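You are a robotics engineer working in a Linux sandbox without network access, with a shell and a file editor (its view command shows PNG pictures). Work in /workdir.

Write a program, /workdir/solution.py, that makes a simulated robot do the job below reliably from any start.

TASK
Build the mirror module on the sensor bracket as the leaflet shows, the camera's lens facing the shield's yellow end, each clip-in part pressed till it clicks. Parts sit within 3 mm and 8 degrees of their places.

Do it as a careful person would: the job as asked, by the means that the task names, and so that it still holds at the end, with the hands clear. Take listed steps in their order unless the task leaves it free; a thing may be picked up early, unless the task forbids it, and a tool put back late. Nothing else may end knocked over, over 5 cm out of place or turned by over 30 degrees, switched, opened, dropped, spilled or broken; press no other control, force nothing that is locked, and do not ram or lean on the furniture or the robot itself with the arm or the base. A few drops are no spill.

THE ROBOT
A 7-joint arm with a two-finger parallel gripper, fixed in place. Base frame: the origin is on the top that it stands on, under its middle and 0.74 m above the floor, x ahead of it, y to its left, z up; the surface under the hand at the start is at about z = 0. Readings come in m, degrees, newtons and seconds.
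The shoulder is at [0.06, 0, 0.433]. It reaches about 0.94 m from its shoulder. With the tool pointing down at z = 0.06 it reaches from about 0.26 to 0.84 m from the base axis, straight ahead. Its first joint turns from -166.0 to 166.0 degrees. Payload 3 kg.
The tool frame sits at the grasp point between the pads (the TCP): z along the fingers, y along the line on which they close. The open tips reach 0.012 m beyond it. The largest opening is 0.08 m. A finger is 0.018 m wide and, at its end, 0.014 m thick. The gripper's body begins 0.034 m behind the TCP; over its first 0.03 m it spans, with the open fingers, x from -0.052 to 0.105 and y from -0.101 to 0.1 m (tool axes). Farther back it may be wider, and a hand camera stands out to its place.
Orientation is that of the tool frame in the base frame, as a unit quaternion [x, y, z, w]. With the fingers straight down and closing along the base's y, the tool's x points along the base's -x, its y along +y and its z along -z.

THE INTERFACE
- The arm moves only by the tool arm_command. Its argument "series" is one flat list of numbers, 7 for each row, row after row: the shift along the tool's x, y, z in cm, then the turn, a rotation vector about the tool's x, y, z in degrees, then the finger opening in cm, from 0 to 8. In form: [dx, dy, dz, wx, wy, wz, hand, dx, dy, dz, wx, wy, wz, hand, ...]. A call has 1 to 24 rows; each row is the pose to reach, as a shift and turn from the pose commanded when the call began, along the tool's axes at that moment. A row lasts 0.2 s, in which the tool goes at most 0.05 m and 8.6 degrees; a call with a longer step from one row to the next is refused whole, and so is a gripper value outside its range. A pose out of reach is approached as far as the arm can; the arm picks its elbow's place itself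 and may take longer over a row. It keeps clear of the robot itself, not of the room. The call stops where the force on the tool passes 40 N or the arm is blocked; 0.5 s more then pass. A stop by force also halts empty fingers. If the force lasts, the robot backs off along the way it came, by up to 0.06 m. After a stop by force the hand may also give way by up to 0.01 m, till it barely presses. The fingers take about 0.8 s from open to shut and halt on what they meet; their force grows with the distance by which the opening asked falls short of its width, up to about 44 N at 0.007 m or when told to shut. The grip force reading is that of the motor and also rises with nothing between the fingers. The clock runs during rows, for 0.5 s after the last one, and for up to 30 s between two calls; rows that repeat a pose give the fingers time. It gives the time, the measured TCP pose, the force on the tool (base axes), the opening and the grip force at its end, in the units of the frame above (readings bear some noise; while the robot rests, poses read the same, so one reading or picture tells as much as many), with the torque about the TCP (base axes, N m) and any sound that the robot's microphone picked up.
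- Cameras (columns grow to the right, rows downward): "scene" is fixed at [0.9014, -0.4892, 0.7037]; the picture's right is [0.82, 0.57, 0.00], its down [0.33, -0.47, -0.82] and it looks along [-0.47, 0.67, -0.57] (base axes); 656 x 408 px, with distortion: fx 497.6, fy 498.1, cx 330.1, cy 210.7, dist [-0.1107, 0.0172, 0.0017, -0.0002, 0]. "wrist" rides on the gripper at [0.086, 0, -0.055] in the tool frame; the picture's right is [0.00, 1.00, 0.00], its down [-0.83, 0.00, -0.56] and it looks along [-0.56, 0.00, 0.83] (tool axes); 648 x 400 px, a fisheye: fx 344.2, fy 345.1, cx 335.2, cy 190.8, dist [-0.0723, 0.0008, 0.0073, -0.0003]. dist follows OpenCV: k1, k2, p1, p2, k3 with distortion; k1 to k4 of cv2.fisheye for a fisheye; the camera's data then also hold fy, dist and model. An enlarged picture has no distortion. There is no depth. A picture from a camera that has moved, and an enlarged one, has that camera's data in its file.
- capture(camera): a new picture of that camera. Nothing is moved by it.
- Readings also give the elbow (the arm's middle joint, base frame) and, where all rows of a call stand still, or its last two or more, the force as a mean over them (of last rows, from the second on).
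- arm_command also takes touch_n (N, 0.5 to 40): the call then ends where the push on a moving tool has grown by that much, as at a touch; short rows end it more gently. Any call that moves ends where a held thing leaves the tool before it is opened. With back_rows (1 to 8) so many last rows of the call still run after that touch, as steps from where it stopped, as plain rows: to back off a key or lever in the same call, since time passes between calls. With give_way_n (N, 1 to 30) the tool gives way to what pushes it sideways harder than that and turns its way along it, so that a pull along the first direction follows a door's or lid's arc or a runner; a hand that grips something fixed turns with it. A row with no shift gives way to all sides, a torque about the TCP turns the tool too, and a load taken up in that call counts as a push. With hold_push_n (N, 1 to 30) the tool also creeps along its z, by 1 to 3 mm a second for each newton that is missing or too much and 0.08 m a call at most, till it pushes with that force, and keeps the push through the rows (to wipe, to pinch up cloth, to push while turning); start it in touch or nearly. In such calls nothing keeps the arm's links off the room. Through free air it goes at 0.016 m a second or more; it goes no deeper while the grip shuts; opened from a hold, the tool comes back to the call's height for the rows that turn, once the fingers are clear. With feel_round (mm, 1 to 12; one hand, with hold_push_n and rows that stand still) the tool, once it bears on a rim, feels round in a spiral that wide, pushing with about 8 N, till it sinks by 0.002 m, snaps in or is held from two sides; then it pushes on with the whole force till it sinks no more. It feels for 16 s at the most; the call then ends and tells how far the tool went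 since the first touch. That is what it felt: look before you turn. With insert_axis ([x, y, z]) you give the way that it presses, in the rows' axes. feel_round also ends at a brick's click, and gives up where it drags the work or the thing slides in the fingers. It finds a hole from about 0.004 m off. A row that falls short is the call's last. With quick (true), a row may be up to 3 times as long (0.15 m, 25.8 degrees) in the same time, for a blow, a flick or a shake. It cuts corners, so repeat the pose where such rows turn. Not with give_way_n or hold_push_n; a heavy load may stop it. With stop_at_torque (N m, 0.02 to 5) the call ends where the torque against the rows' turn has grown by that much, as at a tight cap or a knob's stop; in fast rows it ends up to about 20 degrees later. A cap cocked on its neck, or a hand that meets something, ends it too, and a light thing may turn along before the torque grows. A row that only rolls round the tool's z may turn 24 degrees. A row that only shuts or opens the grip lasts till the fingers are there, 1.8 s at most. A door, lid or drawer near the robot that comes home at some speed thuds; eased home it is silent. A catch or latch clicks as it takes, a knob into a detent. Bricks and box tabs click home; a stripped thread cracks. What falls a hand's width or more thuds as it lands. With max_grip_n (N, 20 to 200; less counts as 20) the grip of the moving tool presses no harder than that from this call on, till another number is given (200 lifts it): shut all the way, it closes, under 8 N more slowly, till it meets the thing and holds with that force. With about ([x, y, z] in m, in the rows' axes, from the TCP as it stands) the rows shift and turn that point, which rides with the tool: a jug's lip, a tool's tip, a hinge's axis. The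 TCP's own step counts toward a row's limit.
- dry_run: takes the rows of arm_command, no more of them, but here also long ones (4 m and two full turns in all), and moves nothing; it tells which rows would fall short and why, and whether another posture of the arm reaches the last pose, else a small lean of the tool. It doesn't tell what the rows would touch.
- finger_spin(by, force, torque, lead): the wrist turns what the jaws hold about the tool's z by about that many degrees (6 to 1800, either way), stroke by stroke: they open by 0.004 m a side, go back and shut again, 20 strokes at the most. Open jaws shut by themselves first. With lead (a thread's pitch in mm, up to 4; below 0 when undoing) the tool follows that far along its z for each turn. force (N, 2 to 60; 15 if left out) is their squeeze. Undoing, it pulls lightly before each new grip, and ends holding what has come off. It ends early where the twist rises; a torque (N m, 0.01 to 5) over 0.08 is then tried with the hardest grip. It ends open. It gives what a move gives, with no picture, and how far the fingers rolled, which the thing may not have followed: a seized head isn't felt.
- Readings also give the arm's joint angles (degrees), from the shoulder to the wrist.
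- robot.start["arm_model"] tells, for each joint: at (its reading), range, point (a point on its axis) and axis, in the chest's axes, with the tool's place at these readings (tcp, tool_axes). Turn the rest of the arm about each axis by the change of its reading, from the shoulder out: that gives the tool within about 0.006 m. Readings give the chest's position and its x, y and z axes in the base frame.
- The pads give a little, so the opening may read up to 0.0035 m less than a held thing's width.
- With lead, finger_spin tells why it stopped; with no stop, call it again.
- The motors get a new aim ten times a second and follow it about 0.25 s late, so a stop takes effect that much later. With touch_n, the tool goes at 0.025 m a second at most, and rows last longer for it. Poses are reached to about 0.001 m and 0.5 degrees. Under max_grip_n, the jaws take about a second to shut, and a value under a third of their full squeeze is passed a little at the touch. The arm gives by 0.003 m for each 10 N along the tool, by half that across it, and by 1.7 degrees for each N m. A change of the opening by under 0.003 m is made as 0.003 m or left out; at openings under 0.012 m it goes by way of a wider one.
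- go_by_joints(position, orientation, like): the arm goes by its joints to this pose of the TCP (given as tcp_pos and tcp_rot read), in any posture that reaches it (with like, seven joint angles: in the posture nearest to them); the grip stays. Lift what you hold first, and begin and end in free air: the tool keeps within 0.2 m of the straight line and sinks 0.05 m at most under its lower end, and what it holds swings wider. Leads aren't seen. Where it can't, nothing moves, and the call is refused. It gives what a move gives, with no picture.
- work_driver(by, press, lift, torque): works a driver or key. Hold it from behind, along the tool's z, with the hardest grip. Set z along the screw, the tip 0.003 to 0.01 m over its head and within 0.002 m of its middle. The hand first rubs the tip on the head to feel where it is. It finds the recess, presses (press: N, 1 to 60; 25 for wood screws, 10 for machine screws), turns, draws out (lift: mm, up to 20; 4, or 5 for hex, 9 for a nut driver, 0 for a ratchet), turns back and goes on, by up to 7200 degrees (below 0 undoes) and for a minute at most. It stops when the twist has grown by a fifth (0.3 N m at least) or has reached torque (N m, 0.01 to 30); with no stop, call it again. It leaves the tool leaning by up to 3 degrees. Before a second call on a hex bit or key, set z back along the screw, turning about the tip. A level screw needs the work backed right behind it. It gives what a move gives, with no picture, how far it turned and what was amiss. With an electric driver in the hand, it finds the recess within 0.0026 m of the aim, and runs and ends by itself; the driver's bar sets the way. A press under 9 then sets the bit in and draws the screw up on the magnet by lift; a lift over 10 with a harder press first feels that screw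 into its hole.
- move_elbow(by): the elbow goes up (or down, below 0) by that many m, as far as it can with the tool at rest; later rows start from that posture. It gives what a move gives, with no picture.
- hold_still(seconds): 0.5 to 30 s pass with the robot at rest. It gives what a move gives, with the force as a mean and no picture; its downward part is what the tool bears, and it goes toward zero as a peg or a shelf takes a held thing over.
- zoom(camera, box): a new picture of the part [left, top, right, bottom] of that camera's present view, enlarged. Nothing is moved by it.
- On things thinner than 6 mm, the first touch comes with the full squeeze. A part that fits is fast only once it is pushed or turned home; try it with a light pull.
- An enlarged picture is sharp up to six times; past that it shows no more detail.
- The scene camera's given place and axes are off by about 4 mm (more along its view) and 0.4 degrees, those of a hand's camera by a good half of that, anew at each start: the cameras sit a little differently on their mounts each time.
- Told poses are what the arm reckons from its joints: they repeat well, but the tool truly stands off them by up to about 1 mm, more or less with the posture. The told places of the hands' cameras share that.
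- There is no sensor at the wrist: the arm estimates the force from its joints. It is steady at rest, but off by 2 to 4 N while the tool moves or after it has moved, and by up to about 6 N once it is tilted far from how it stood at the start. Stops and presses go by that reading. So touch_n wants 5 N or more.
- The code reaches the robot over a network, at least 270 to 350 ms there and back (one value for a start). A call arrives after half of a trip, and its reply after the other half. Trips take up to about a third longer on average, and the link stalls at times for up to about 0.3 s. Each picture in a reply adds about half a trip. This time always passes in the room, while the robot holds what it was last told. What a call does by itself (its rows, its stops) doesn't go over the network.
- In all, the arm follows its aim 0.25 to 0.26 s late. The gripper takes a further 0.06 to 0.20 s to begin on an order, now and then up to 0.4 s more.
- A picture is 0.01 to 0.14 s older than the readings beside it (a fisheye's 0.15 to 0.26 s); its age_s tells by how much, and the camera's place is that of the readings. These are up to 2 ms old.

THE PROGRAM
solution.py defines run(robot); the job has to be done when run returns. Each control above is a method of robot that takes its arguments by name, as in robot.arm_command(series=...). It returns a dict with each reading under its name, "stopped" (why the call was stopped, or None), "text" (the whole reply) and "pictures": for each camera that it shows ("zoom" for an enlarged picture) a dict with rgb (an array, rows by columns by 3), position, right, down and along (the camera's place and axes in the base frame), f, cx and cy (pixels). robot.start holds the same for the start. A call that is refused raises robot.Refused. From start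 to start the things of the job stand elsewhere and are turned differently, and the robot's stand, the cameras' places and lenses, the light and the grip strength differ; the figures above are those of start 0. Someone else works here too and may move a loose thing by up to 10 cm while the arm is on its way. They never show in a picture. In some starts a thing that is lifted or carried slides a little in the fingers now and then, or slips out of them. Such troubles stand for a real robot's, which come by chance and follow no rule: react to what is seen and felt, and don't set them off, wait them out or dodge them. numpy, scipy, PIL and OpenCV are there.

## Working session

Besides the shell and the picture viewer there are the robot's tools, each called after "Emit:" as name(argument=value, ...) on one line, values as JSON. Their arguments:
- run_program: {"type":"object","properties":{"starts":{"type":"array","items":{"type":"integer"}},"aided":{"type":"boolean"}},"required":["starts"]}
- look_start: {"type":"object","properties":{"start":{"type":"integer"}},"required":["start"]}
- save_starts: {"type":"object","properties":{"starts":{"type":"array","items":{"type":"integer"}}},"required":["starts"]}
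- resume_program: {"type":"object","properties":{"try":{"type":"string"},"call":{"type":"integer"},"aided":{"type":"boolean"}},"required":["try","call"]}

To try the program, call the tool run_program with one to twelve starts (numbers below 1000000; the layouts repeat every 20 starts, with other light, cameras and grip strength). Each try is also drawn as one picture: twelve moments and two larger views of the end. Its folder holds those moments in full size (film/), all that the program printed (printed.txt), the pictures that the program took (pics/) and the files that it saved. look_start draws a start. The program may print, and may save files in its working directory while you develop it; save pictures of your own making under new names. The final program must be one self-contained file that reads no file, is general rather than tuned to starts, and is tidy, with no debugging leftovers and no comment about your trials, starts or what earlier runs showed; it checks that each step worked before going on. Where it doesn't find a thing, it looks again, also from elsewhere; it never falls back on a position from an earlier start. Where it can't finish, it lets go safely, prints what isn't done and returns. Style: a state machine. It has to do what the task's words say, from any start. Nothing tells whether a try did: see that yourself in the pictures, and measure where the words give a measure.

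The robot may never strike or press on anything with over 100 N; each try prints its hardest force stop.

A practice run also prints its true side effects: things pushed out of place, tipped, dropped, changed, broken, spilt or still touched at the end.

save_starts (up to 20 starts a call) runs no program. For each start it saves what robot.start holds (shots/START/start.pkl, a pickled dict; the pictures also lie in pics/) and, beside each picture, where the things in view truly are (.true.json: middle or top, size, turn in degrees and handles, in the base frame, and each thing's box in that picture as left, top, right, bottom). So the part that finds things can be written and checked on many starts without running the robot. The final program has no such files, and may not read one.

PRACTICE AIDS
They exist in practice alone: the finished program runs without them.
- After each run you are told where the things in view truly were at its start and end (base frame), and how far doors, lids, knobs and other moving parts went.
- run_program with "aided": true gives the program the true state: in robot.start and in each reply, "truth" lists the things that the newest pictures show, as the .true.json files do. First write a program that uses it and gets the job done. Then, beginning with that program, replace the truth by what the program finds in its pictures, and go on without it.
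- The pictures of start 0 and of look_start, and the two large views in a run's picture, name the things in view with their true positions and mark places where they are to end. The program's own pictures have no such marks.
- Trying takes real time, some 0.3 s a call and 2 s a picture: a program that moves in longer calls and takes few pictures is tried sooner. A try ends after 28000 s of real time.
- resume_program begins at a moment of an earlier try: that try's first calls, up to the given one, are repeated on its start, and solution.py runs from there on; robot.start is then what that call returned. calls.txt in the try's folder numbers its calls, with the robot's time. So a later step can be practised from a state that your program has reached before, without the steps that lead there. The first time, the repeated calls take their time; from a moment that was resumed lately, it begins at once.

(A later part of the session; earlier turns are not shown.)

```bash
cd /workdir; cat src/45_bench.py src/47_hunt.py
```

```text
# -------------------------------------------------------------------------------- reading the bench

CELL = 2 * MM
BENCH_LOW, BENCH_CELLS = np.array([-0.8, -0.4, 0.0]), (800, 410)          # in the bracket's frame
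STREWN = np.zeros(BENCH_CELLS, bool)                                      # where parts may lie
STREWN[60:-60, 22:-30] = True
CARTON_HEIGHT = 0.13                                                      # allowed for a carton till it is measured


def ramp(values, zero, one):
    return np.clip((values - zero) / (one - zero), 0, 1).astype(np.float32)


def tones_of(rgb, table):
    """How far each pixel shows each tone, judged against the table's colour."""
    logs = np.log(rgb + 6.0) - np.log(table + 6.0)
    light, warm = logs.mean(axis=-1), logs[..., 0] - logs[..., 2]
    green = logs[..., 1] - (logs[..., 0] + logs[..., 2]) / 2
    blue, orange = ramp(warm, -0.3, -0.6), ramp(warm, 0.45, 0.8)
    dark = ramp(light, -0.5, -0.8) * (1 - blue)
    plain = ramp(np.abs(warm), 0.35, 0.2)
    grey = np.maximum(ramp(green, -0.015, -0.04), ramp(np.abs(light + 0.05), 0.25, 0.4)) * plain
    paper = ramp(logs[..., 0] - logs[..., 1], 0.025, 0.06) * ramp(warm, 0.4, 0.3) * ramp(light, -0.6, -0.4)
    bare = ramp(np.abs(warm), 0.16, 0.1) * ramp(np.abs(green), 0.06, 0.04) * ramp(light, -0.55, -0.4) * (1 - grey)
    return {"dark": dark, "blue": blue, "orange": orange, "grey": grey, "paper": paper, "bare": bare,
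            "card": ramp(warm, 0.45, 0.6) * ramp(light, -1.2, -0.9)}


def bench_points(bracket, every=1):
    i, j = np.meshgrid(*[np.arange(every // 2, count, every) for count in BENCH_CELLS], indexing="ij")
    return apply(bracket, BENCH_LOW + CELL * np.stack([i, j, 0 * i], axis=-1))


class Plan:
    """A picture laid onto the bench top.  `things` are (shape, pose) that hide some of it."""

    def __init__(self, view, bracket, things):
        self.view, self.bracket, self.things = view, bracket, []
        self.eye = apply(inverse(bracket), view.camera[:3, 3])
        local = apply(inverse(view.camera), bench_points(bracket).reshape(-1, 3))
        pixels = view.pixels(local)
        self.framed = (view.shows(pixels) & (local[:, 2] > 0.55 * np.linalg.norm(local, axis=1))).reshape(BENCH_CELLS)
        self.shown = self.framed.copy()
        for shape, where in things:
            self.hide(shape, where)
        rgb = sample(view.slopes(0.9)[0], pixels.reshape(*BENCH_CELLS, 2))
        colours = rgb[self.shown][::7] if self.shown.sum() > 50 else rgb[0]
        self.table = np.median(colours[colours.min(axis=1) >= 0.7 * np.percentile(colours.min(axis=1), 75)], axis=0)
        self.tones = tones_of(rgb, self.table)

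    def hide(self, shape, where):
        self.things.append((shape, where))
        self.shown &= cv2.dilate(self.shadow(shape, where), np.ones((5, 5))) == 0

    def shadow(self, shape, where, corner=(0, 0), size=BENCH_CELLS):
        """The cells of a window on the bench that a thing hides."""
        mask = np.zeros(size, np.uint8)
        for solid in shape.solids:
            points = apply(inverse(self.bracket) @ where, solid) - self.eye
            on_top = self.eye + points * self.eye[2] / np.maximum(-points[:, 2:], 0.01)
            cells = ((on_top - BENCH_LOW)[:, :2] / CELL - corner)[:, ::-1]
            cv2.fillConvexPoly(mask, cv2.convexHull(np.rint(cells * 8).astype(np.int32)), 1, shift=3)
        return mask

    def cartons(self):
        """The cells that show cardboard in large patches."""
        card = ((self.tones["card"] > 0.5) & self.shown).astype(np.uint8)
        card = cv2.morphologyEx(card, cv2.MORPH_OPEN, np.ones((5, 5)))
        out = np.zeros(BENCH_CELLS, np.uint8)
        for contour in cv2.findContours(card, cv2.RETR_EXTERNAL, cv2.CHAIN_APPROX_SIMPLE)[0]:
            if cv2.contourArea(contour) > 0.0035 / CELL**2:
                cv2.drawContours(out, [contour], -1, 1, -1)
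        return cv2.morphologyEx(out, cv2.MORPH_CLOSE, np.ones((25, 25))) > 0

    def patches(self):
        """Outlines of whatever lies on the bench and isn't known."""
        odd = (self.tones["bare"] < 0.5) & self.shown & ~self.cartons() & STREWN
        odd = cv2.morphologyEx(odd.astype(np.uint8), cv2.MORPH_CLOSE, np.ones((3, 3)))
        odd = cv2.morphologyEx(odd, cv2.MORPH_OPEN, np.ones((3, 3)))
        outlines = cv2.findContours(odd, cv2.RETR_EXTERNAL, cv2.CHAIN_APPROX_SIMPLE)[0]
        return [line for line in outlines if cv2.contourArea(line) > 0.00018 / CELL**2]

    def points(self, outline):
        cells = outline.reshape(-1, 2)[:, ::-1]
        return apply(self.bracket, BENCH_LOW + CELL * level(cells, 0))

    def patches_like(self, kind, least):
        """(outline, cells) of the patches that have the part's tone and, by this share, the size of its least side."""
        side = least * np.prod(np.sort(kind.shape.high - kind.shape.low)[:2]) / CELL**2
        for outline in self.patches():
            patch = cv2.drawContours(np.zeros(BENCH_CELLS, np.float32), [outline], -1, 1.0, -1)
            if patch.sum() > side and np.sum(patch * self.tones[kind.tone]) > 0.6 * side:
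                yield outline, patch

    def guesses(self, kind):
        """(score, pose), best first, wherever a patch has about the part's outline and tone."""
        found = [guess for outline, patch in self.patches_like(kind, 0.4)
                 for guess in self._matches(kind, patch, cv2.boundingRect(outline))]
        return sorted(found, key=lambda guess: -guess[0])

    def _matches(self, kind, patch, box):
        half = int(0.65 * np.linalg.norm(kind.shape.high - kind.shape.low) / CELL) + 12
        low, size = np.array(box[1::-1]), np.array(box[:1:-1])
        middle = low + size // 2
        window = np.s_[low[0]:low[0] + size[0] + 2 * half, low[1]:low[1] + size[1] + 2 * half]
        filled = np.pad(np.where(self.shown, patch, np.float32(0.4)), half, constant_values=0.4)[window]
        tone = np.pad(self.tones[kind.tone] * self.shown, half)[window]
        seen_at = BENCH_LOW + CELL * np.r_[middle, 0]
        for rest in kind.rests:
            shrink = 1 - apply(rest, kind.shape.middle)[2] / self.eye[2]
            at = (self.eye + (seen_at - self.eye) * shrink) * [1, 1, 0]
            span = 360 / len(kind.turns) if abs(rest[2, 2]) > 0.9 else 360
            for yaw in np.arange(0, span, 6 if kind.radius > 0.05 else 15):
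                where = pose(at) @ about_z(yaw) @ rest
                inside = self.shadow(kind.shape, self.bracket @ where, middle - half, (2 * half + 1,) * 2)
                ring = cv2.dilate(inside, np.ones((7, 7))) - inside
                inside, ring = ((mask / max(mask.sum(), 1)).astype(np.float32) for mask in (inside, ring))
                scores = cv2.matchTemplate(filled, inside - ring, cv2.TM_CCORR)
                scores *= ramp(cv2.matchTemplate(tone, inside, cv2.TM_CCORR), 0.05, 0.25)
                best = np.unravel_index(np.argmax(scores), scores.shape)
                if scores[best] > 0.4:
                    yield scores[best], self.bracket @ pose(np.r_[low + best - middle, 0] * CELL * shrink) @ where

    def best_fit(self, kind):
        """(share of its edges that are borne out, pose) of the likeliest place of a part."""
        tried, best = [], (0.0, None)
        for _, guess in self.guesses(kind):
            if len(tried) < 6 + 3 * len(kind.rests) and not any(kind.alike(guess, other, 0.012, 25) for other in tried):
                tried.append(guess)
                best = max(best, self.fit(kind, guess, 6, 0 if kind.round else 10), key=first)
        return best

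    def fit(self, kind, guess, reach, swing):
        where, share = fit_on_table(self.view, kind.shape, guess, reach, swing, self.things, 0.2)
        hidden = self.shadow(kind.shape, where) > 0
        whole = hidden.any() and self.framed[hidden].mean() > 0.6 and self.shown[hidden].mean() > 0.45
        return share * whole, where


def first(pair):
    return pair[0]


class Bench:
    """What the pictures have shown of the bench top, in cells of a centimetre."""

    def __init__(self, bracket):
        self.bracket, self.points = bracket, bench_points(bracket, 5)
        self.table, self.card = np.zeros((2, *self.points.shape[:2]), bool)
        self.to_carton, self.cartons = np.ones(self.table.shape), []
        self.forget()

    def forget(self):
        self.looks = np.zeros(self.table.shape)

    def add(self, plan):
        shown, card = plan.shown[2::5, 2::5], plan.cartons()[2::5, 2::5] & STREWN[2::5, 2::5]
        bare = shown & (plan.tones["bare"][2::5, 2::5] > 0.5)
        steep = np.linalg.norm((self.points - plan.view.camera[:3, 3])[..., :2], axis=-1) < 1.3 * plan.eye[2]
        self.table |= bare
        self.card |= card
        self.looks += np.where((bare & steep) | card, 1, 0.3 * shown)

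    def clear_of(self, cells, things):
        """Those of some cells on which none of these things stands."""
        cells = cells.copy()
        for (shape, where), height in itertools.product(things, (0.01, 0.08)):
            points = apply(inverse(where), self.points[cells] + height * UP)
            cells[cells] = shape.distance(points, np.zeros(len(points)), 1.0) > 0.016
        return cells

    def outline_cartons(self, things):
        """Cardboard that isn't one of the known things counts as a carton, and so does what is unseen next to it."""
        unknown = self.clear_of(~self.table, things)
        boxes = (self.card & unknown).astype(np.uint8)
        for operation in (cv2.MORPH_CLOSE, cv2.MORPH_OPEN):
            boxes = cv2.morphologyEx(boxes, operation, np.ones((5, 5)))
        outlines = cv2.findContours(boxes, cv2.RETR_EXTERNAL, cv2.CHAIN_APPROX_NONE)[0]
        self.cartons = [self.points[outline[:, 0, 1], outline[:, 0, 0]] for outline in outlines]
        for _ in range(10):
            boxes |= cv2.dilate(boxes, np.ones((3, 3))) & unknown
        self.to_carton = (cv2.distanceTransform(1 - boxes, cv2.DIST_L2, 5) - 1.5) * 5 * CELL

    def cartons_near(self, point):
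        return [outline for outline in self.cartons if np.linalg.norm(outline - point, axis=1).min() < 0.25]

    def was_bare(self, patch):
        """Whether a good part of this patch has been seen with nothing on it."""
        return np.sum(patch[2::5, 2::5] * self.table) > 0.3 * patch[2::5, 2::5].sum()

    def from_cartons(self, points):
        cells = ((apply(inverse(self.bracket), points) - BENCH_LOW)[:, :2] / (5 * CELL)).astype(int)
        cells = np.clip(cells, 0, np.subtract(self.table.shape, 1))
        return np.maximum(self.to_carton[cells[:, 0], cells[:, 1]], points[:, 2] - CARTON_HEIGHT)

    def bare_spots(self, radius):
        """Points with nothing but bench top, or parts that are known, this far round them."""
        top = cv2.morphologyEx(self.table.astype(np.uint8), cv2.MORPH_CLOSE, np.ones((9, 9))) & STREWN[2::5, 2::5]
        apart = np.minimum(cv2.distanceTransform(top, cv2.DIST_L2, 5) * 5 * CELL, self.to_carton - 0.06)
        return self.points[::2, ::2][apart[::2, ::2] > radius]

    def unexplained(self, things, shoulder):
        """Cells within reach that no picture has shown bare and that no known thing stands on."""
        open_ = (self.looks < 0.9) & STREWN[2::5, 2::5] & (self.table | ~self.card)
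        return self.clear_of(open_ & (np.linalg.norm((self.points - shoulder)[..., :2], axis=-1) < 0.93), things)


def fit_carton(plans, outline):
    """The shape and pose of a carton with about this outline, and the share of its edges that is borne out."""
    middle, size, yaw = cv2.minAreaRect(outline[:, :2].astype(np.float32))
    start = pose((*middle, 0)) @ about_z(yaw)

    def placer(view):
        back = inverse(view.camera)
        return lambda values: back @ slid(start, values) @ np.diag([*values[3:] / 100, 1])

    sights = [Sight(plan.view, CUBE, placer(plan.view), plan.things) for plan in plans]
    guesses = [np.r_[0, 0, 0, np.divide(size, MM), height] for height in range(50, 150, 12)]
    fits = [settle(sights, guess, (10, 10, 5, 20, 20, 10), (8, 5, 3, 1.5, 0.8), guess) for guess in guesses]
    values, share = max(fits, key=lambda fit: fit[1])
    return Shape([block(*values[3:5], 0, values[5])], step=10), slid(start, values), share


def fit_leaflet(plans):
    """Where the leaflet stands behind the bracket: paper within its outline and none round it."""
    def rim(out):
        line = lattice((-210 - out, -out, 0), (210 + out, 298 + out, 0), 30)
        edge = (np.abs(line[:, 0]) > 209 + out) | (np.abs(line[:, 1] - 149) > 148 + out)
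        return apply(pose((0, -0.0965, 0)) @ about_x(62.8), line[edge] * MM)

    papers = [tones_of(plan.view.slopes(1.5)[0], plan.table)["paper"] for plan in plans]
    best, spans = np.array([0, 0.3, 0]), np.array([0.27, 0.15, 32])
    for cells, band in ((19, 22), (9, 10), (7, 6)):
        trials = best + spans * np.array(list(itertools.product(np.linspace(-1, 1, cells), repeat=3)))
        turns = Rotation.from_euler("z", trials[:, 2:], degrees=True).as_matrix()
        places = plans[0].bracket @ poses(trials * [1, 1, 0], turns)
        scores = np.zeros(len(trials))
        for plan, paper in zip(plans, papers):
            for points, sign in ((rim(-band), 1), (rim(band), -1)):
                local = apply(inverse(plan.view.camera) @ places, points).reshape(-1, 3)
                pixels = plan.view.pixels(local)
                shown = plan.view.shows(pixels) & (local[:, 2] > 0.5 * np.linalg.norm(local, axis=1))
                values = sample(paper, pixels.reshape(len(trials), -1, 2))
                scores += sign * np.mean((values - 0.4) * shown.reshape(values.shape), axis=1)
        best, spans = trials[np.argmax(scores)], 3 * spans / (cells - 1)
    return places[np.argmax(scores)], scores.max()


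def refit_leaflet(views, start):
    """The leaflet's pose by its edges, from one that is within a few centimetres."""
    def placer(view):
        back = inverse(view.camera)
        return lambda values: back @ slid(start, values)

    sights, values = [Sight(view, LEAFLET, placer(view)) for view in views], np.zeros(3)
    for scale in (1, 0.33):
        values = sweep(sights, values, scale * np.array([24, 24, 4]), scale * 48)
    values, share = settle(sights, values, (10, 10, 3), (3, 1.5, 0.8), values)
    return slid(start, values) if share > 0.3 else start


# ------------------------------------------------------------------- finding a part that has fallen

BINS, STROKES = 8, 48       # directions into which edges are sorted; points of an outline
WINDOW = 12                 # an outline lies within so many cells of its middle
QUARTERS = poses(np.zeros((24, 3)), Rotation.create_group("O").as_matrix())

Fit = namedtuple("Fit", "evidence share where")


def globe(half_turns):
    """Directions, twelve degrees apart, on so many half turns of a sphere (none: on a meridian)."""
    found = []
    for polar in np.radians(np.arange(0, 181, 12)):
        count = max(round(15 * half_turns * np.sin(polar)), 1)
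        found += [(np.sin(polar) * np.cos(way), np.sin(polar) * np.sin(way), np.cos(polar))
                  for way in np.arange(count) * np.pi * half_turns / count]
    return np.array(found)


def bin_of(directions):
    return np.rint(np.arctan2(directions[..., 1], directions[..., 0]) * BINS / np.pi).astype(int) % BINS


class Traces:
    """What a picture shows that the known things, (shape, pose), don't account for."""

    def __init__(self, view, things, tone):
        self.view, self.things = view, things
        smooth, du, dv = view.slopes(0.9)
        sharpness = np.hypot(du, dv) - np.hypot(*view.slopes(2.0)[1:])
        channel = np.argmax(sharpness, axis=2)[..., None]
        du, dv, sharpness = (np.take_along_axis(image, channel, 2)[..., 0] * 1e4 / (smooth.mean(axis=2) + 40)
                             for image in (du, dv, sharpness))
        edges = cv2.Canny(du.astype(np.int16), dv.astype(np.int16), 130, 260, L2gradient=True) > 0
        grain = cv2.medianBlur(np.uint8(np.minimum(np.hypot(du, dv), 150)), 31)
        edges &= (sharpness > 90) & (np.hypot(du, dv) > 3.0 * grain)
        ways = bin_of(np.stack([-dv, du], axis=-1))
        known = np.zeros((BINS, *edges.shape), np.uint8)
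        for k, (shape, where) in enumerate(things):
            local = inverse(view.camera) @ where
            index = Sight(view, shape, lambda _: local, things[:k] + things[k + 1:]).in_sight(None, 9999)
            ends = [view.pixels(apply(local, shape.points[index] + side * shape.tangents[index])) for side in (-MM, MM)]
            for a, b, way in zip(*np.rint(ends).astype(int), bin_of(ends[1] - ends[0])):
                cv2.line(known[way], a, b, 1, 3)
        near = [[(way + turn_) % BINS for turn_ in (-1, 0, 1)] for way in range(BINS)]
        fresh = np.array([edges & (ways == way) & ~known[near[way]].any(axis=0) for way in range(BINS)])
        self.edges = fresh.any(axis=0).astype(np.float32)
        self.distances = np.array([cv2.distanceTransform(np.uint8(~fresh[bins].any(axis=0)), cv2.DIST_L2, 3)
                                   for bins in near])
        self.tone = tones_of(smooth, np.percentile(smooth[::4, ::4], 70, axis=(0, 1)))[tone]

    def scale(self, point):
        """Pixels to a metre at a point."""
        return self.view.focal[0] / max(apply(inverse(self.view.camera), point)[2], 0.05)

    def tone_at(self, points):
        pixels = self.view.project(points)
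        u, v = pixels[self.view.shows(pixels)].astype(int).T
        return self.tone[v, u]

    def promise(self, spots, size):
        """How much the picture looks like a part of this size at each spot."""
        blur = 0.55 * size * self.scale(spots.mean(axis=0))
        edges, tone = (cv2.GaussianBlur(image, (0, 0), blur) for image in (self.edges, self.tone))
        pixels = self.view.project(spots)
        shown = self.view.shows(pixels)
        u, v = (pixels * shown[:, None]).astype(int).T
        return np.where(shown, (edges * blur)[v, u] * (0.1 + np.sqrt(tone[v, u])), 0.05)

    def strokes(self, outlines, rotations, places):
        """Pixels and direction bins of the part's outline, in each of these poses of its middle."""
        points, tangents = outlines(rotations, self.view.camera[:3, 3] - places.mean(axis=0))
        pixels = self.view.project(points + places[:, None])
        return pixels, bin_of(self.view.project(points + places[:, None] + MM * tangents) - pixels)

    def scores(self, outlines, rotations, places, tolerance):
        """For each pose, the share of the outline that has edges near it."""
        pixels, ways = self.strokes(outlines, rotations, places)
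        shown = self.view.shows(pixels)
        u, v = np.rint(pixels * shown[:, None]).astype(int).T
        apart = self.distances[ways, v, u] / max(tolerance * self.scale(places[0]), 1.5)
        return np.where(shown, np.exp(-apart**2), 0.3).reshape(-1, STROKES).mean(axis=1)

    def all_scores(self, outlines, rotations, spots, cell):
        """The same, coarsely, for every rotation at every one of some spots that are close together."""
        middle = spots.mean(axis=0)
        origin, stride, side = self.view.project(middle)[0], cell * self.scale(middle), 2 * WINDOW + 1
        pixels, ways = self.strokes(outlines, rotations, middle[None])
        u, v = (np.clip(np.rint((pixels - origin) / stride), -WINDOW, WINDOW).astype(int) + WINDOW).T
        templates = csr_matrix((np.full(len(ways), 1 / STROKES, np.float32), (ways * side + v) * side + u,
                                np.arange(0, len(ways) + 1, STROKES)), (len(rotations), BINS * side**2))
        shifts, which = np.unique(np.rint((self.view.project(spots) - origin) / stride), axis=0, return_inverse=True)
        window = np.stack(np.meshgrid(*[np.arange(-WINDOW, WINDOW + 1)] * 2), axis=-1).reshape(-1, 1, 2)
        apart = np.vstack([sample(distance, origin + stride * (window + shifts)) for distance in self.distances])
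        return np.ascontiguousarray((templates @ np.exp(-(apart / stride)**2).astype(np.float32)).T)[which.ravel()]


def outlines_of(shape):
    """A function that gives points and tangents of the shape's outline, for rotations and a way to the eye."""
    ways = globe(2)
    table = [shape.outline_from(shape.middle + way) for way in ways]
    table = np.array([index[np.linspace(0, len(index) - 1, STROKES).astype(int)] for index in table])

    def outlines(rotations, to_eye):
        index = table[np.argmax(to_eye @ rotations @ ways.T, axis=1)]
        return [vectors[index] @ rotations.transpose(0, 2, 1)
                for vectors in (shape.points - shape.middle, shape.tangents)]
    return outlines


def polish(traces, outlines, rotations, places, cell):
    """Moves each of many poses of a part's middle, by ever smaller steps, to where its outline fits best."""
    chance, brood = np.random.default_rng(0), 20
    for scale in 0.78**np.arange(8):
        steps = chance.normal(size=(brood, 6)) * scale * np.repeat([0.5 * cell, 4], 3) * (np.arange(brood) > 0)[:, None]
        turns = Rotation.from_rotvec(steps[:, 3:], degrees=True).as_matrix()
        rotations = (rotations[:, None] @ turns).reshape(-1, 3, 3)
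        places = (places[:, None] + steps[:, :3]).reshape(-1, 3)
        scores = sum(trace.scores(outlines, rotations, places, cell * scale) for trace in traces).reshape(-1, brood)
        order = np.argsort(-scores.max(axis=1))[:max(len(scores) * 3 // 4, 24)]
        best = order * brood + np.argmax(scores[order], axis=1)
        rotations, places = rotations[best], places[best]
    return poses(places, rotations)


def fit_anyhow(traces, shape, start):
    """Fit of a part that may be a little off in every way."""
    middle = pose(apply(start, shape.middle))

    def placer(view):
        back = inverse(view.camera) @ middle
        return lambda values: back @ nudge(values) @ inverse(middle) @ start

    sights = [Sight(trace.view, shape, placer(trace.view), trace.things) for trace in traces]
    values, share = settle(sights, np.zeros(6), (4, 4, 4, 6, 6, 6), (shape.size * 30, 0.5, 0.3, 0.2))
    where = middle @ nudge(values) @ inverse(middle) @ start
    inner = apply(where, shape.middle + 0.85 * (shape.points - shape.middle))
    tones = np.concatenate([trace.tone_at(inner[sight.in_sight(values, 9999)]) for trace, sight in zip(traces, sights)])
    whole = sum(len(shape.seen_from(apply(inverse(where), trace.view.camera[:3, 3]))) for trace in traces)
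    if VERBOSE: print(f"      tone {tones.sum() / max(len(tones), 1):.2f} seen {len(tones) / max(whole, 1):.2f} share {share:.2f}")  #dbg
    share *= ramp(len(tones) / max(whole, 1), 0.15, 0.35) * ramp(tones.sum() / max(len(tones), 1), 0.03, 0.13)
    return Fit((share - 0.3) * len(tones), share, where)


def best_of(traces, kind, middles, most):
    """The best fit from the first few different ones of these poses of the part's middle."""
    tried = []
    for guess in middles @ pose(-kind.shape.middle):
        if len(tried) < most and not any(kind.alike(guess, other, kind.shape.size / 5, 15) for other in tried):
            tried.append(guess)
    fits = [fit_anyhow(traces, kind.shape, guess) for guess in tried]
    if VERBOSE: print("   ", (middles[0, :3, 3] * 1000).round(), " ".join(f"{f.share:.2f}/{f.evidence:.0f}" for f in fits))  #dbg
    return max(fits, key=first)


def hunt(traces, kind, middle, radius, things, expected=None):
    """The best fit of a part that lies within `radius` of a point, in any way, on whatever is there."""
    shape, cell = kind.shape, kind.shape.size / 8
    across = np.arange(-radius - cell, radius + cell, cell)
    up = np.arange(np.min(shape.high - shape.low) / 2 - cell, 0.11, cell)
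    spots = middle * [1, 1, 0] + np.stack(np.meshgrid(across, across, up), axis=-1).reshape(-1, 3)
    room = spots[:, 2].copy()
    for other, where in things:
        room = np.minimum(room, other.distance(apply(inverse(where), spots), 0 * room, shape.size))
    spots = spots[(room > 0) & (room < shape.size)]
    promise = np.prod([trace.promise(spots, shape.size) for trace in traces], axis=0)
    ways = globe(0 if kind.round else 2 / len(kind.turns))
    tilts = [Rotation.align_vectors([UP], [way])[0].as_matrix() for way in ways]
    rotations = np.array([turn([0, 0, yaw]) @ tilt for tilt in tilts for yaw in range(0, 360, 12)])
    lowest = np.min(rotations[:, 2] @ (shape.hull - shape.middle).T, axis=1)
    outlines = outlines_of(shape)
    fits = [] if expected is None else [fit_anyhow(traces, shape, expected)]
    while len(fits) < 8 and promise.any() and not any(fit.share > 0.6 for fit in fits):
        apart = np.abs((spots - spots[np.argmax(promise)]) * [1, 1, 0.7]).max(axis=1) / cell
        near = spots[apart < 6.5]
        promise *= ramp(apart, 6.5, 14)
        scores = sum(trace.all_scores(outlines, rotations, near, cell) for trace in traces)
        scores[near[:, 2:] + lowest < -1.5 * cell] = 0
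        order = np.argsort(-scores.max(axis=0))[:160]
        places = near[np.argmax(scores[:, order], axis=0)]
        fits.append(best_of(traces, kind, polish(traces, outlines, rotations[order], places, cell), 3))
    turned = max(fits, key=first).where @ pose(shape.middle) @ QUARTERS
    fits.append(best_of(traces, kind, polish(traces, outlines, turned[:, :3, :3], turned[:, :3, 3], cell), 8))
    return max(fits, key=first)
VERBOSE = False  #dbg
```

View /workdir/pics/f93.png

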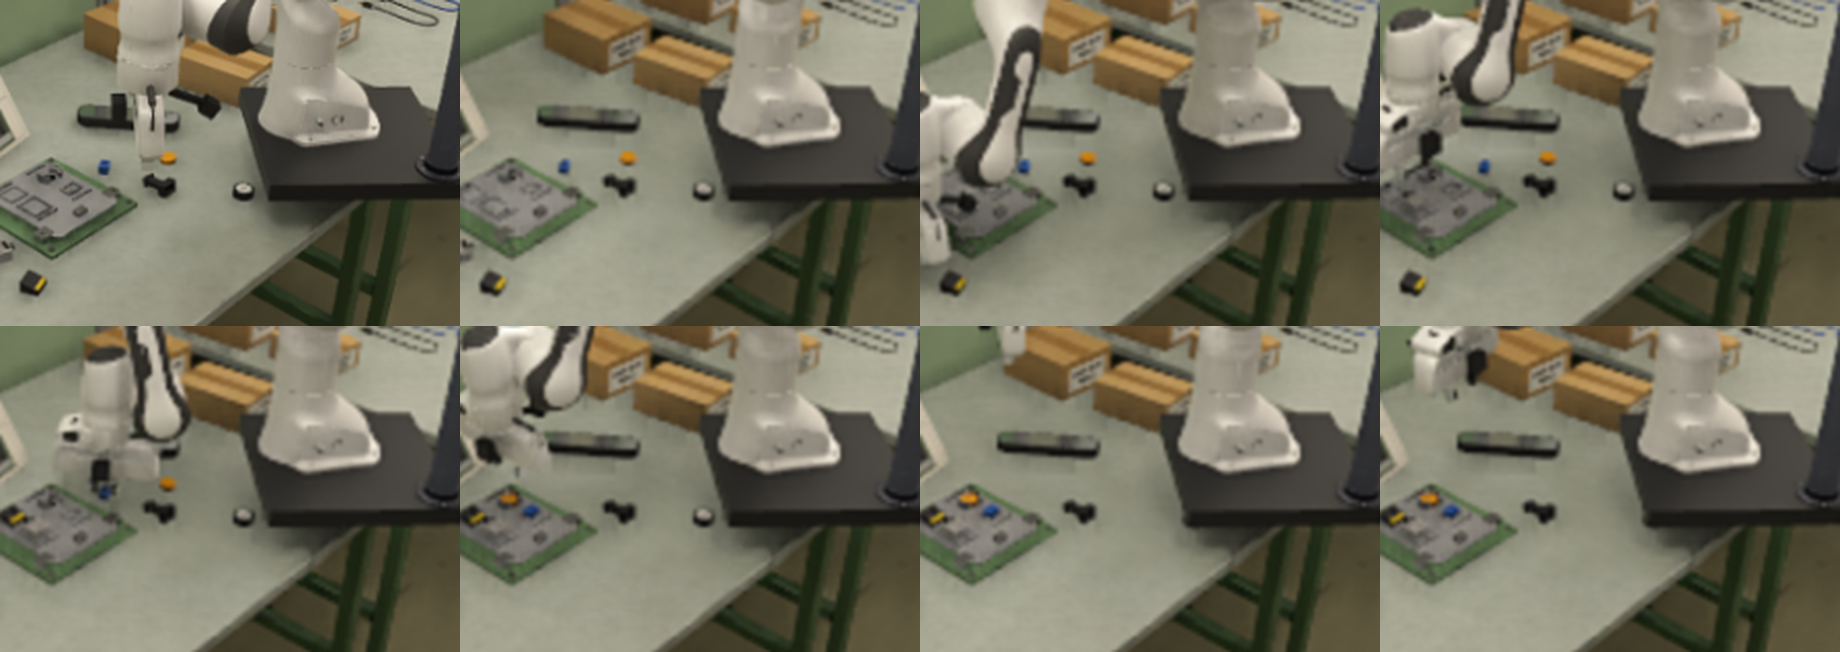

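```bash
cd /workdir; sed -n 1,330p src/80_job.py
```

```text
# -------------------------------------------------------------------------------- the state machine

TOUCH, PRESS = 8, 31        # newtons that count as a touch, and those of the hardest press
LOOKS = 14                  # pictures in one round of a search

Lead = namedtuple("Lead", "rank part middle radius")


class Stuck(Exception):
    """The job can't be taken further."""


class Job:
    """Each state is a method that does one step, checks it and gives the next state."""

    def __init__(self, robot):
        self.robot, self.arm = robot, Arm(robot)
        self.eyes = Eyes(robot, self.arm)
        self.parts = [Part(kind) for kind, _, _ in LEAFLET_STEPS]
        self.room = Room(self.parts)
        self.planner = Planner(self.arm.model, self.room)
        self.router = Router(self.planner)
        self.step, self.tries = 0, Counter()
        self.part = self.move = None
        self.in_hand = None         # pose of the held part in the tool's frame
        self.last_seen = None       # where a part was before it went missing
        self.looks, self.leads, self.followed = 0, [], []
        self.first_views = []
        self.trouble = None

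    def run(self):
        state = self.find_bracket
        while state is not None:
            try:
                state = state()
            except Exception as trouble:
                self.say(_tb.format_exc())  #dbg
                state = None if state == self.withdraw else self.after(trouble)
        left = [kind.name for kind, _, _ in LEAFLET_STEPS[self.step:]]
        print(f"Not fitted: {', '.join(left)} ({self.trouble})." if left else "The mirror module is built.")

    # .................................................................................. helpers

    def after(self, trouble):
        """The state that follows a fault: the step is begun anew a few times, then the job is given up."""
        self.tries["faults"] += 1
        if self.trouble is not None:
            return self.withdraw
        if isinstance(trouble, Stuck) or self.tries["faults"] > 4:
            self.trouble = trouble
            return self.give_up
        return self.find_bracket if self.room.bench is None else self.begin_anew

    def count(self, what, most):
        """Counts a try at something for the present step, and gives up after the last."""
        self.tries[self.step, what] += 1
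        if self.tries[self.step, what] > most:
            raise Stuck(f"too many tries to {what}")
        return self.tries[self.step, what]

    def travel(self, goal):
        """Goes through free air to a posture.  Tells whether it got there."""
        load = None if self.in_hand is None else (self.part, self.in_hand)
        shun = []
        for _ in range(4):
            chain = self.router.route(self.arm.joints, goal, max(self.arm.width, self.arm.opening), load, shun)
            if chain is None:
                return False
            try:
                for leg in zip(chain, chain[1:]):
                    if not self.arm.swing(leg[1]):
                        return False
                self.arm.settle()
                return True
            except self.robot.Refused:
                self.say(f"refused: {_tb.format_exc().splitlines()[-1]}")  #dbg
                shun.append(leg)
        return False

    def face(self, target, distance, **options):
        """Brings the camera to face a point."""
        postures = self.router.viewpoints(target, distance, self.arm.joints, self.eyes.place, **options)
        return any(self.travel(posture) for posture in postures[:4])

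    def views_round(self, middle, points, turned):
        """Pictures from up to three sides, enlarged if there are points that they are to take in."""
        bearing = np.degrees(np.arctan2(middle[1], middle[0])) + turned
        for side in (0, 120, 240):
            if self.face(middle, 0.3, headings=bearing + side + np.arange(-30, 31, 10), slant=25):
                yield self.eyes.wide() if points is None else self.eyes.close(points)

    def plan_of(self, view, but=None):
        return Plan(view, self.room.bracket, self.room.shapes(but) + self.eyes.hand())

    def seat(self):
        _, at, height = LEAFLET_STEPS[self.step]
        return self.room.bracket @ pose(np.r_[at, height] * MM)

    def loose(self):
        return [part for part in self.parts if not part.seated]

    def missing(self):
        return [part for part in self.parts if part.where is None]

    def holds(self):
        return -4 * MM < self.arm.width - self.move.width < 1.5 * MM

    def is_home(self, where):
        """Whether the present part, seen in this pose, is fitted."""
        kind = self.part.kind
        if kind.clicks:
            return self.arm.clicks > 0 and kind.alike(where, self.seat(), 4 * MM, 8)
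        return kind.alike(where, self.seat(), 2.5 * MM, 6)

    def grip(self):
        return self.move.grip(inverse(self.in_hand))

    # ........................................................................ getting to know the bench

    def bracket_in(self, view, guesses):
        fits = [fit_on_table(view, BRACKET, guess @ about_z(half), 10, 5, self.eyes.hand(), 0.4)
                for guess in guesses for half in (0, 180)]
        return max(fits, key=lambda fit: fit[1], default=(None, 0))

    def find_bracket(self):
        """The fixed camera tells roughly where the bracket is; the hand's camera makes sure."""
        self.arm.line(raised(self.arm.tool, max(0.33 - self.arm.tool[2, 3], 0)), 0.04)
        scene = self.eyes.scene()
        guess, share = self.bracket_in(scene, bracket_guesses(scene))
        places = [about_z(bearing) @ pose((0.5, 0, 0)) for bearing in (0, 50, -50, 100, -100)]
        for place in [guess] * (share > 0.35) + places:
            if not self.face(place[:3, 3], 0.5):
                continue
            wide = self.eyes.wide()
            where, share = self.bracket_in(wide, bracket_guesses(wide))
            self.say(f"bracket {share:.2f}")  #dbg
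            if share > 0.4:
                self.room.bracket = where
                return lambda: self.find_leaflet([scene, wide])
        raise Stuck("the bracket was not found")

    def find_leaflet(self, views):
        """The leaflet is the tallest thing in the arm's way."""
        where, score = fit_leaflet([self.plan_of(view) for view in views])
        self.say(f"leaflet {score:.2f} {where[:2, 3]} {yaw_of(where):.0f}")  #dbg
        if score < 0.55 and len(views) < 4:
            self.face(apply(self.room.bracket, [0.12 * (-1)**len(views), 0.12, 0]), 0.5)
            return lambda: self.find_leaflet([*views, self.eyes.wide()])
        self.room.leaflet, self.room.floor = where, CARTON_HEIGHT
        return self.measure_bracket

    def measure_bracket(self):
        """Views from three sides give the bracket's true pose and how the camera sits on the hand."""
        views, rough, hands = [], [], []
        turned = 40 * self.count("measure the bracket", 3)
        for view in self.views_round(self.room.bracket[:3, 3], apply(self.room.bracket, BRACKET.hull), turned):
            where, share = fit_on_table(view, BRACKET, self.room.bracket, 8, 3, self.eyes.hand(), 0.4)
            self.say(f"  view {share:.2f} {where[:2, 3]}")  #dbg
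            if share > 0.4:
                views, rough, hands = [*views, view], [*rough, where], [*hands, self.eyes.hand()]
        if len(views) < 2:
            return self.measure_bracket
        bracket, mount, share = calibrate(views, rough, hands)
        self.say(f"calibrated {share:.2f} {bracket[:2, 3] * 1000} {yaw_of(bracket):.2f} {mount[:3, 3] * 1000} {turn_of(mount)}")  #dbg
        if share < 0.4:
            return self.measure_bracket
        self.room.bracket, self.eyes.mount, self.room.bench = bracket, mount, Bench(bracket)
        return self.survey

    def survey(self):
        """Looks at whatever of the bench isn't explained yet, till all parts and cartons are known."""
        self.leads = sorted((lead for lead in self.leads if lead.part.where is None), key=first)
        if self.leads:
            self.followed.append(self.leads.pop(0))
            return lambda: self.examine(*self.followed[-1][1:])
        bench = self.room.bench
        open_ = bench.unexplained(self.room.shapes(), self.arm.model.shoulder)
        worth = cv2.GaussianBlur(open_.astype(np.float32), (0, 0), 7) * open_
        self.say(f"survey: {open_.sum()} open, worth {worth.max():.2f}, missing {[p.kind.name for p in self.missing()]}")  #dbg
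        if not self.missing() and (self.last_seen is not None or worth.max() < 0.3 or self.looks >= LOOKS - 1):
            return self.choose
        self.looks += 1
        if not open_.any() or self.looks % LOOKS == 0:
            return self.widen_search
        if self.last_seen is not None:
            worth = np.sqrt(worth) * np.exp(-np.linalg.norm(bench.points - self.last_seen, axis=-1) / 0.1)
        target = bench.points[np.unravel_index(np.argmax(worth), worth.shape)]
        bench.looks += 0.5 * (np.linalg.norm(bench.points - target, axis=-1) < 0.05)
        if self.face(target, 0.42):
            self.take_stock(self.eyes.wide())
        return self.survey

    def widen_search(self):
        """Starts a new round in which the missing parts may lie in any way; after that, trusts no place."""
        self.looks = LOOKS * -(-self.looks // LOOKS)
        if self.looks > 3 * LOOKS:
            raise Stuck(f"the {self.missing()[0].kind.name} was not found")
        for part in self.parts:
            part.fallen |= part.where is None and self.looks != 2 * LOOKS
            if self.looks == 2 * LOOKS and not part.seated:
                part.where = None
        self.followed = []
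        self.room.bench.forget()
        return self.survey

    def take_stock(self, wide):
        """Enlarges each unknown patch of a picture to see whether it is a missing part."""
        if len(self.first_views) < 6:
            self.first_views.append(wide)
            self.room.leaflet = refit_leaflet(self.first_views, self.room.leaflet)
        plan, done = self.plan_of(wide), []
        for _ in range(12):
            kinds = {part.kind for part in self.missing() if not part.fallen}
            guesses = [(score, kind, where) for kind in kinds for score, where in plan.guesses(kind)
                       if all(np.linalg.norm(where[:3, 3] - at) > 0.04 for at in done)]
            if not guesses:
                break
            _, kind, where = max(guesses, key=lambda guess: guess[0] + 2 * guess[1].radius)
            done.append(where[:3, 3])
            round_it = level(circle(max(kind.radius + 0.02, 0.085), where[:2, 3], facets=8), 0.015)
            for part in self.recognise(self.plan_of(self.eyes.close(round_it))):
                plan.hide(part.kind.shape, part.where)
        for part in self.missing():
            if part.fallen:
                self.note_leads(plan, part)
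        self.room.bench.add(plan)
        self.room.bench.outline_cartons(self.room.shapes())

    def recognise(self, plan):
        """Gives a place to each missing part that a close picture shows, and a better one to a doubtful part."""
        while self.missing():
            doubtful = [part for part in self.loose() if not part.fallen and part.to_beat() < PLAIN]
            parts = {part.kind: part for part in sorted(doubtful, key=Part.to_beat, reverse=True)}.values()
            fits = [(*plan.best_fit(part.kind), part) for part in parts]
            self.say("   " + " ".join(f"{p.kind.name}={s:.2f}" for s, _, p in fits if s))  #dbg
            fits = [fit for fit in fits if fit[0] > fit[2].to_beat()]
            if not fits:
                return
            share, where, part = max(fits, key=first)
            part.where, part.share = where, share
            plan.hide(part.kind.shape, where)
            yield part

    def note_leads(self, plan, part):
        """Places where a fallen part may be: new patches of its tone, and the bracket."""
        lost_at = self.room.bracket[:3, 3] if self.last_seen is None else self.last_seen
        leads = [Lead(0.3, part, self.room.bracket[:3, 3], 0.14)]
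        for outline, patch in plan.patches_like(part.kind, 0.2):
            centre, radius = cv2.minEnclosingCircle(plan.points(outline)[:, :2].astype(np.float32))
            rank = np.linalg.norm(centre - lost_at[:2]) + 0.25 * (not self.room.bench.was_bare(patch))
            if rank < 0.35 or self.room.bench.was_bare(patch) or self.looks > LOOKS:
                leads.append(Lead(rank, part, np.r_[centre, 0], np.clip(radius, 0.03, 0.14)))
        self.leads += [lead for lead in leads if not any(
            old.part is part and np.linalg.norm(old.middle - lead.middle) < 0.04 for old in self.followed)]
        self.say(f"   leads {[(round(l.rank, 2), l.middle[:2], round(l.radius, 3)) for l in self.leads]}")  #dbg

    def examine(self, part, middle, radius):
        """Looks from three sides for a part that may lie in any way within `radius` of a point."""
        kind, things = part.kind, self.room.shapes(but=part)
        round_it = level(circle(min(radius + kind.shape.size, 0.15), middle[:2], facets=12), max(middle[2], 0.02))
        traces = [Traces(view, things + self.eyes.hand(), kind.tone)
                  for view in self.views_round(middle, round_it, 40 * self.count("examine a part", 40))]
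        _, share, where = hunt(traces, kind, middle, radius, things, part.where) if len(traces) > 1 else (0, 0, None)
        self.say(f"  examine {kind.name} {middle} r {radius:.2f} views {len(traces)} share {share:.2f} " + ("" if where is None else f"{apply(where, kind.shape.middle)} tilt {180 - lean_of(where):.0f}"))  #dbg
        if radius > 0.06 and share > HELD:
            return lambda: self.examine(part, apply(where, kind.shape.middle), 0.02)
        if share < SURE:
            return self.survey if part.where is None else self.search([part])
        if kind is SENSOR_LENS and where[2, 2] < 0:                 # its two faces are alike
            where = where @ pose(2 * kind.shape.middle) @ about_x(180)
        if part is self.part and self.is_home(where):
            return self.next_step
        for other in self.loose():
            if other.share < PLAIN and other.covers(apply(where, kind.shape.middle)):
                other.where = None
        at_rest = kind.at_rest(where)
        part.where, part.fallen, part.share = (where, True, share) if at_rest is None else (at_rest, False, share)
        return self.survey if self.missing() else self.choose

    def search(self, parts):
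        """Forgets where these parts were and has the survey look for them."""
        self.last_seen = (self.arm.tool if parts[0].where is None else parts[0].where)[:3, 3] * [1, 1, 0]
        for part in parts:
            part.where = None
        self.looks, self.leads, self.followed = 0, [], []
        self.room.floor = CARTON_HEIGHT
        self.room.bench.forget()
        return self.survey

    # ............................................................................ fetching a part

    def choose(self):
        """Plans the next move of the part that the leaflet asks for."""
        kind = LEAFLET_STEPS[self.step][0]
        self.count(f"fetch the {kind.name}", 20)
        self.room.floor = 1.5 * MM
        loose = sorted((part for part in self.loose() if part.kind is kind), key=lambda part: not part.fallen)
        for plan in (lambda part: self.planner.next_move(part, self.seat()), self.planner.drag_move):
            for self.part in loose[:1] if loose[0].fallen else loose:
                self.move = plan(self.part)
                if self.move is not None:
                    self.say(f"== {kind.name}: cost {self.move.cost:.1f} w {self.move.width * 1000:.0f} lean {lean_of(self.move.pick.tool):.0f} > {lean_of(self.move.put.tool):.0f} seat {self.move.put.seat} tilt {180 - lean_of(self.move.pick.where):.0f} > {180 - lean_of(self.move.put.where):.0f}")  #dbg
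                    self.part.where = self.move.pick.where
                    return self.approach
        return self.look_around

    def look_around(self):
        """Takes a closer look at a part that the hand can't get at, and measures the cartons near it."""
        room, middle = self.room, self.part.where[:3, 3]
        turned = 40 * self.count(f"get at the {self.part.kind.name}", 4)
        room.floor = CARTON_HEIGHT
        near = [outline.mean(axis=0) for outline in room.bench.cartons_near(middle)]
        plans = [self.plan_of(view) for view in self.views_round(np.mean([middle, *near], axis=0), None, turned)]
        for plan in plans:
            room.bench.add(plan)
        room.bench.outline_cartons(room.shapes())
        for outline in room.bench.cartons_near(middle) if len(plans) > 1 else ():
            shape, where, share = fit_carton(plans, outline)
            self.say(f"  carton {share:.2f} {where[:2, 3]} {shape.high - shape.low}")  #dbg
            if share > PLAIN:
                room.cartons.append((shape, where))
        self.planner.refused.clear()
        return self.search([part for part in self.loose() if gap(part.where, self.part.where)[0] < 0.2])

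    def approach(self):
        """Goes to the part and makes sure that it still lies where it was seen."""
        part, pick = self.part, self.move.pick
        self.arm.jaws(self.move.span + PLAY)
```

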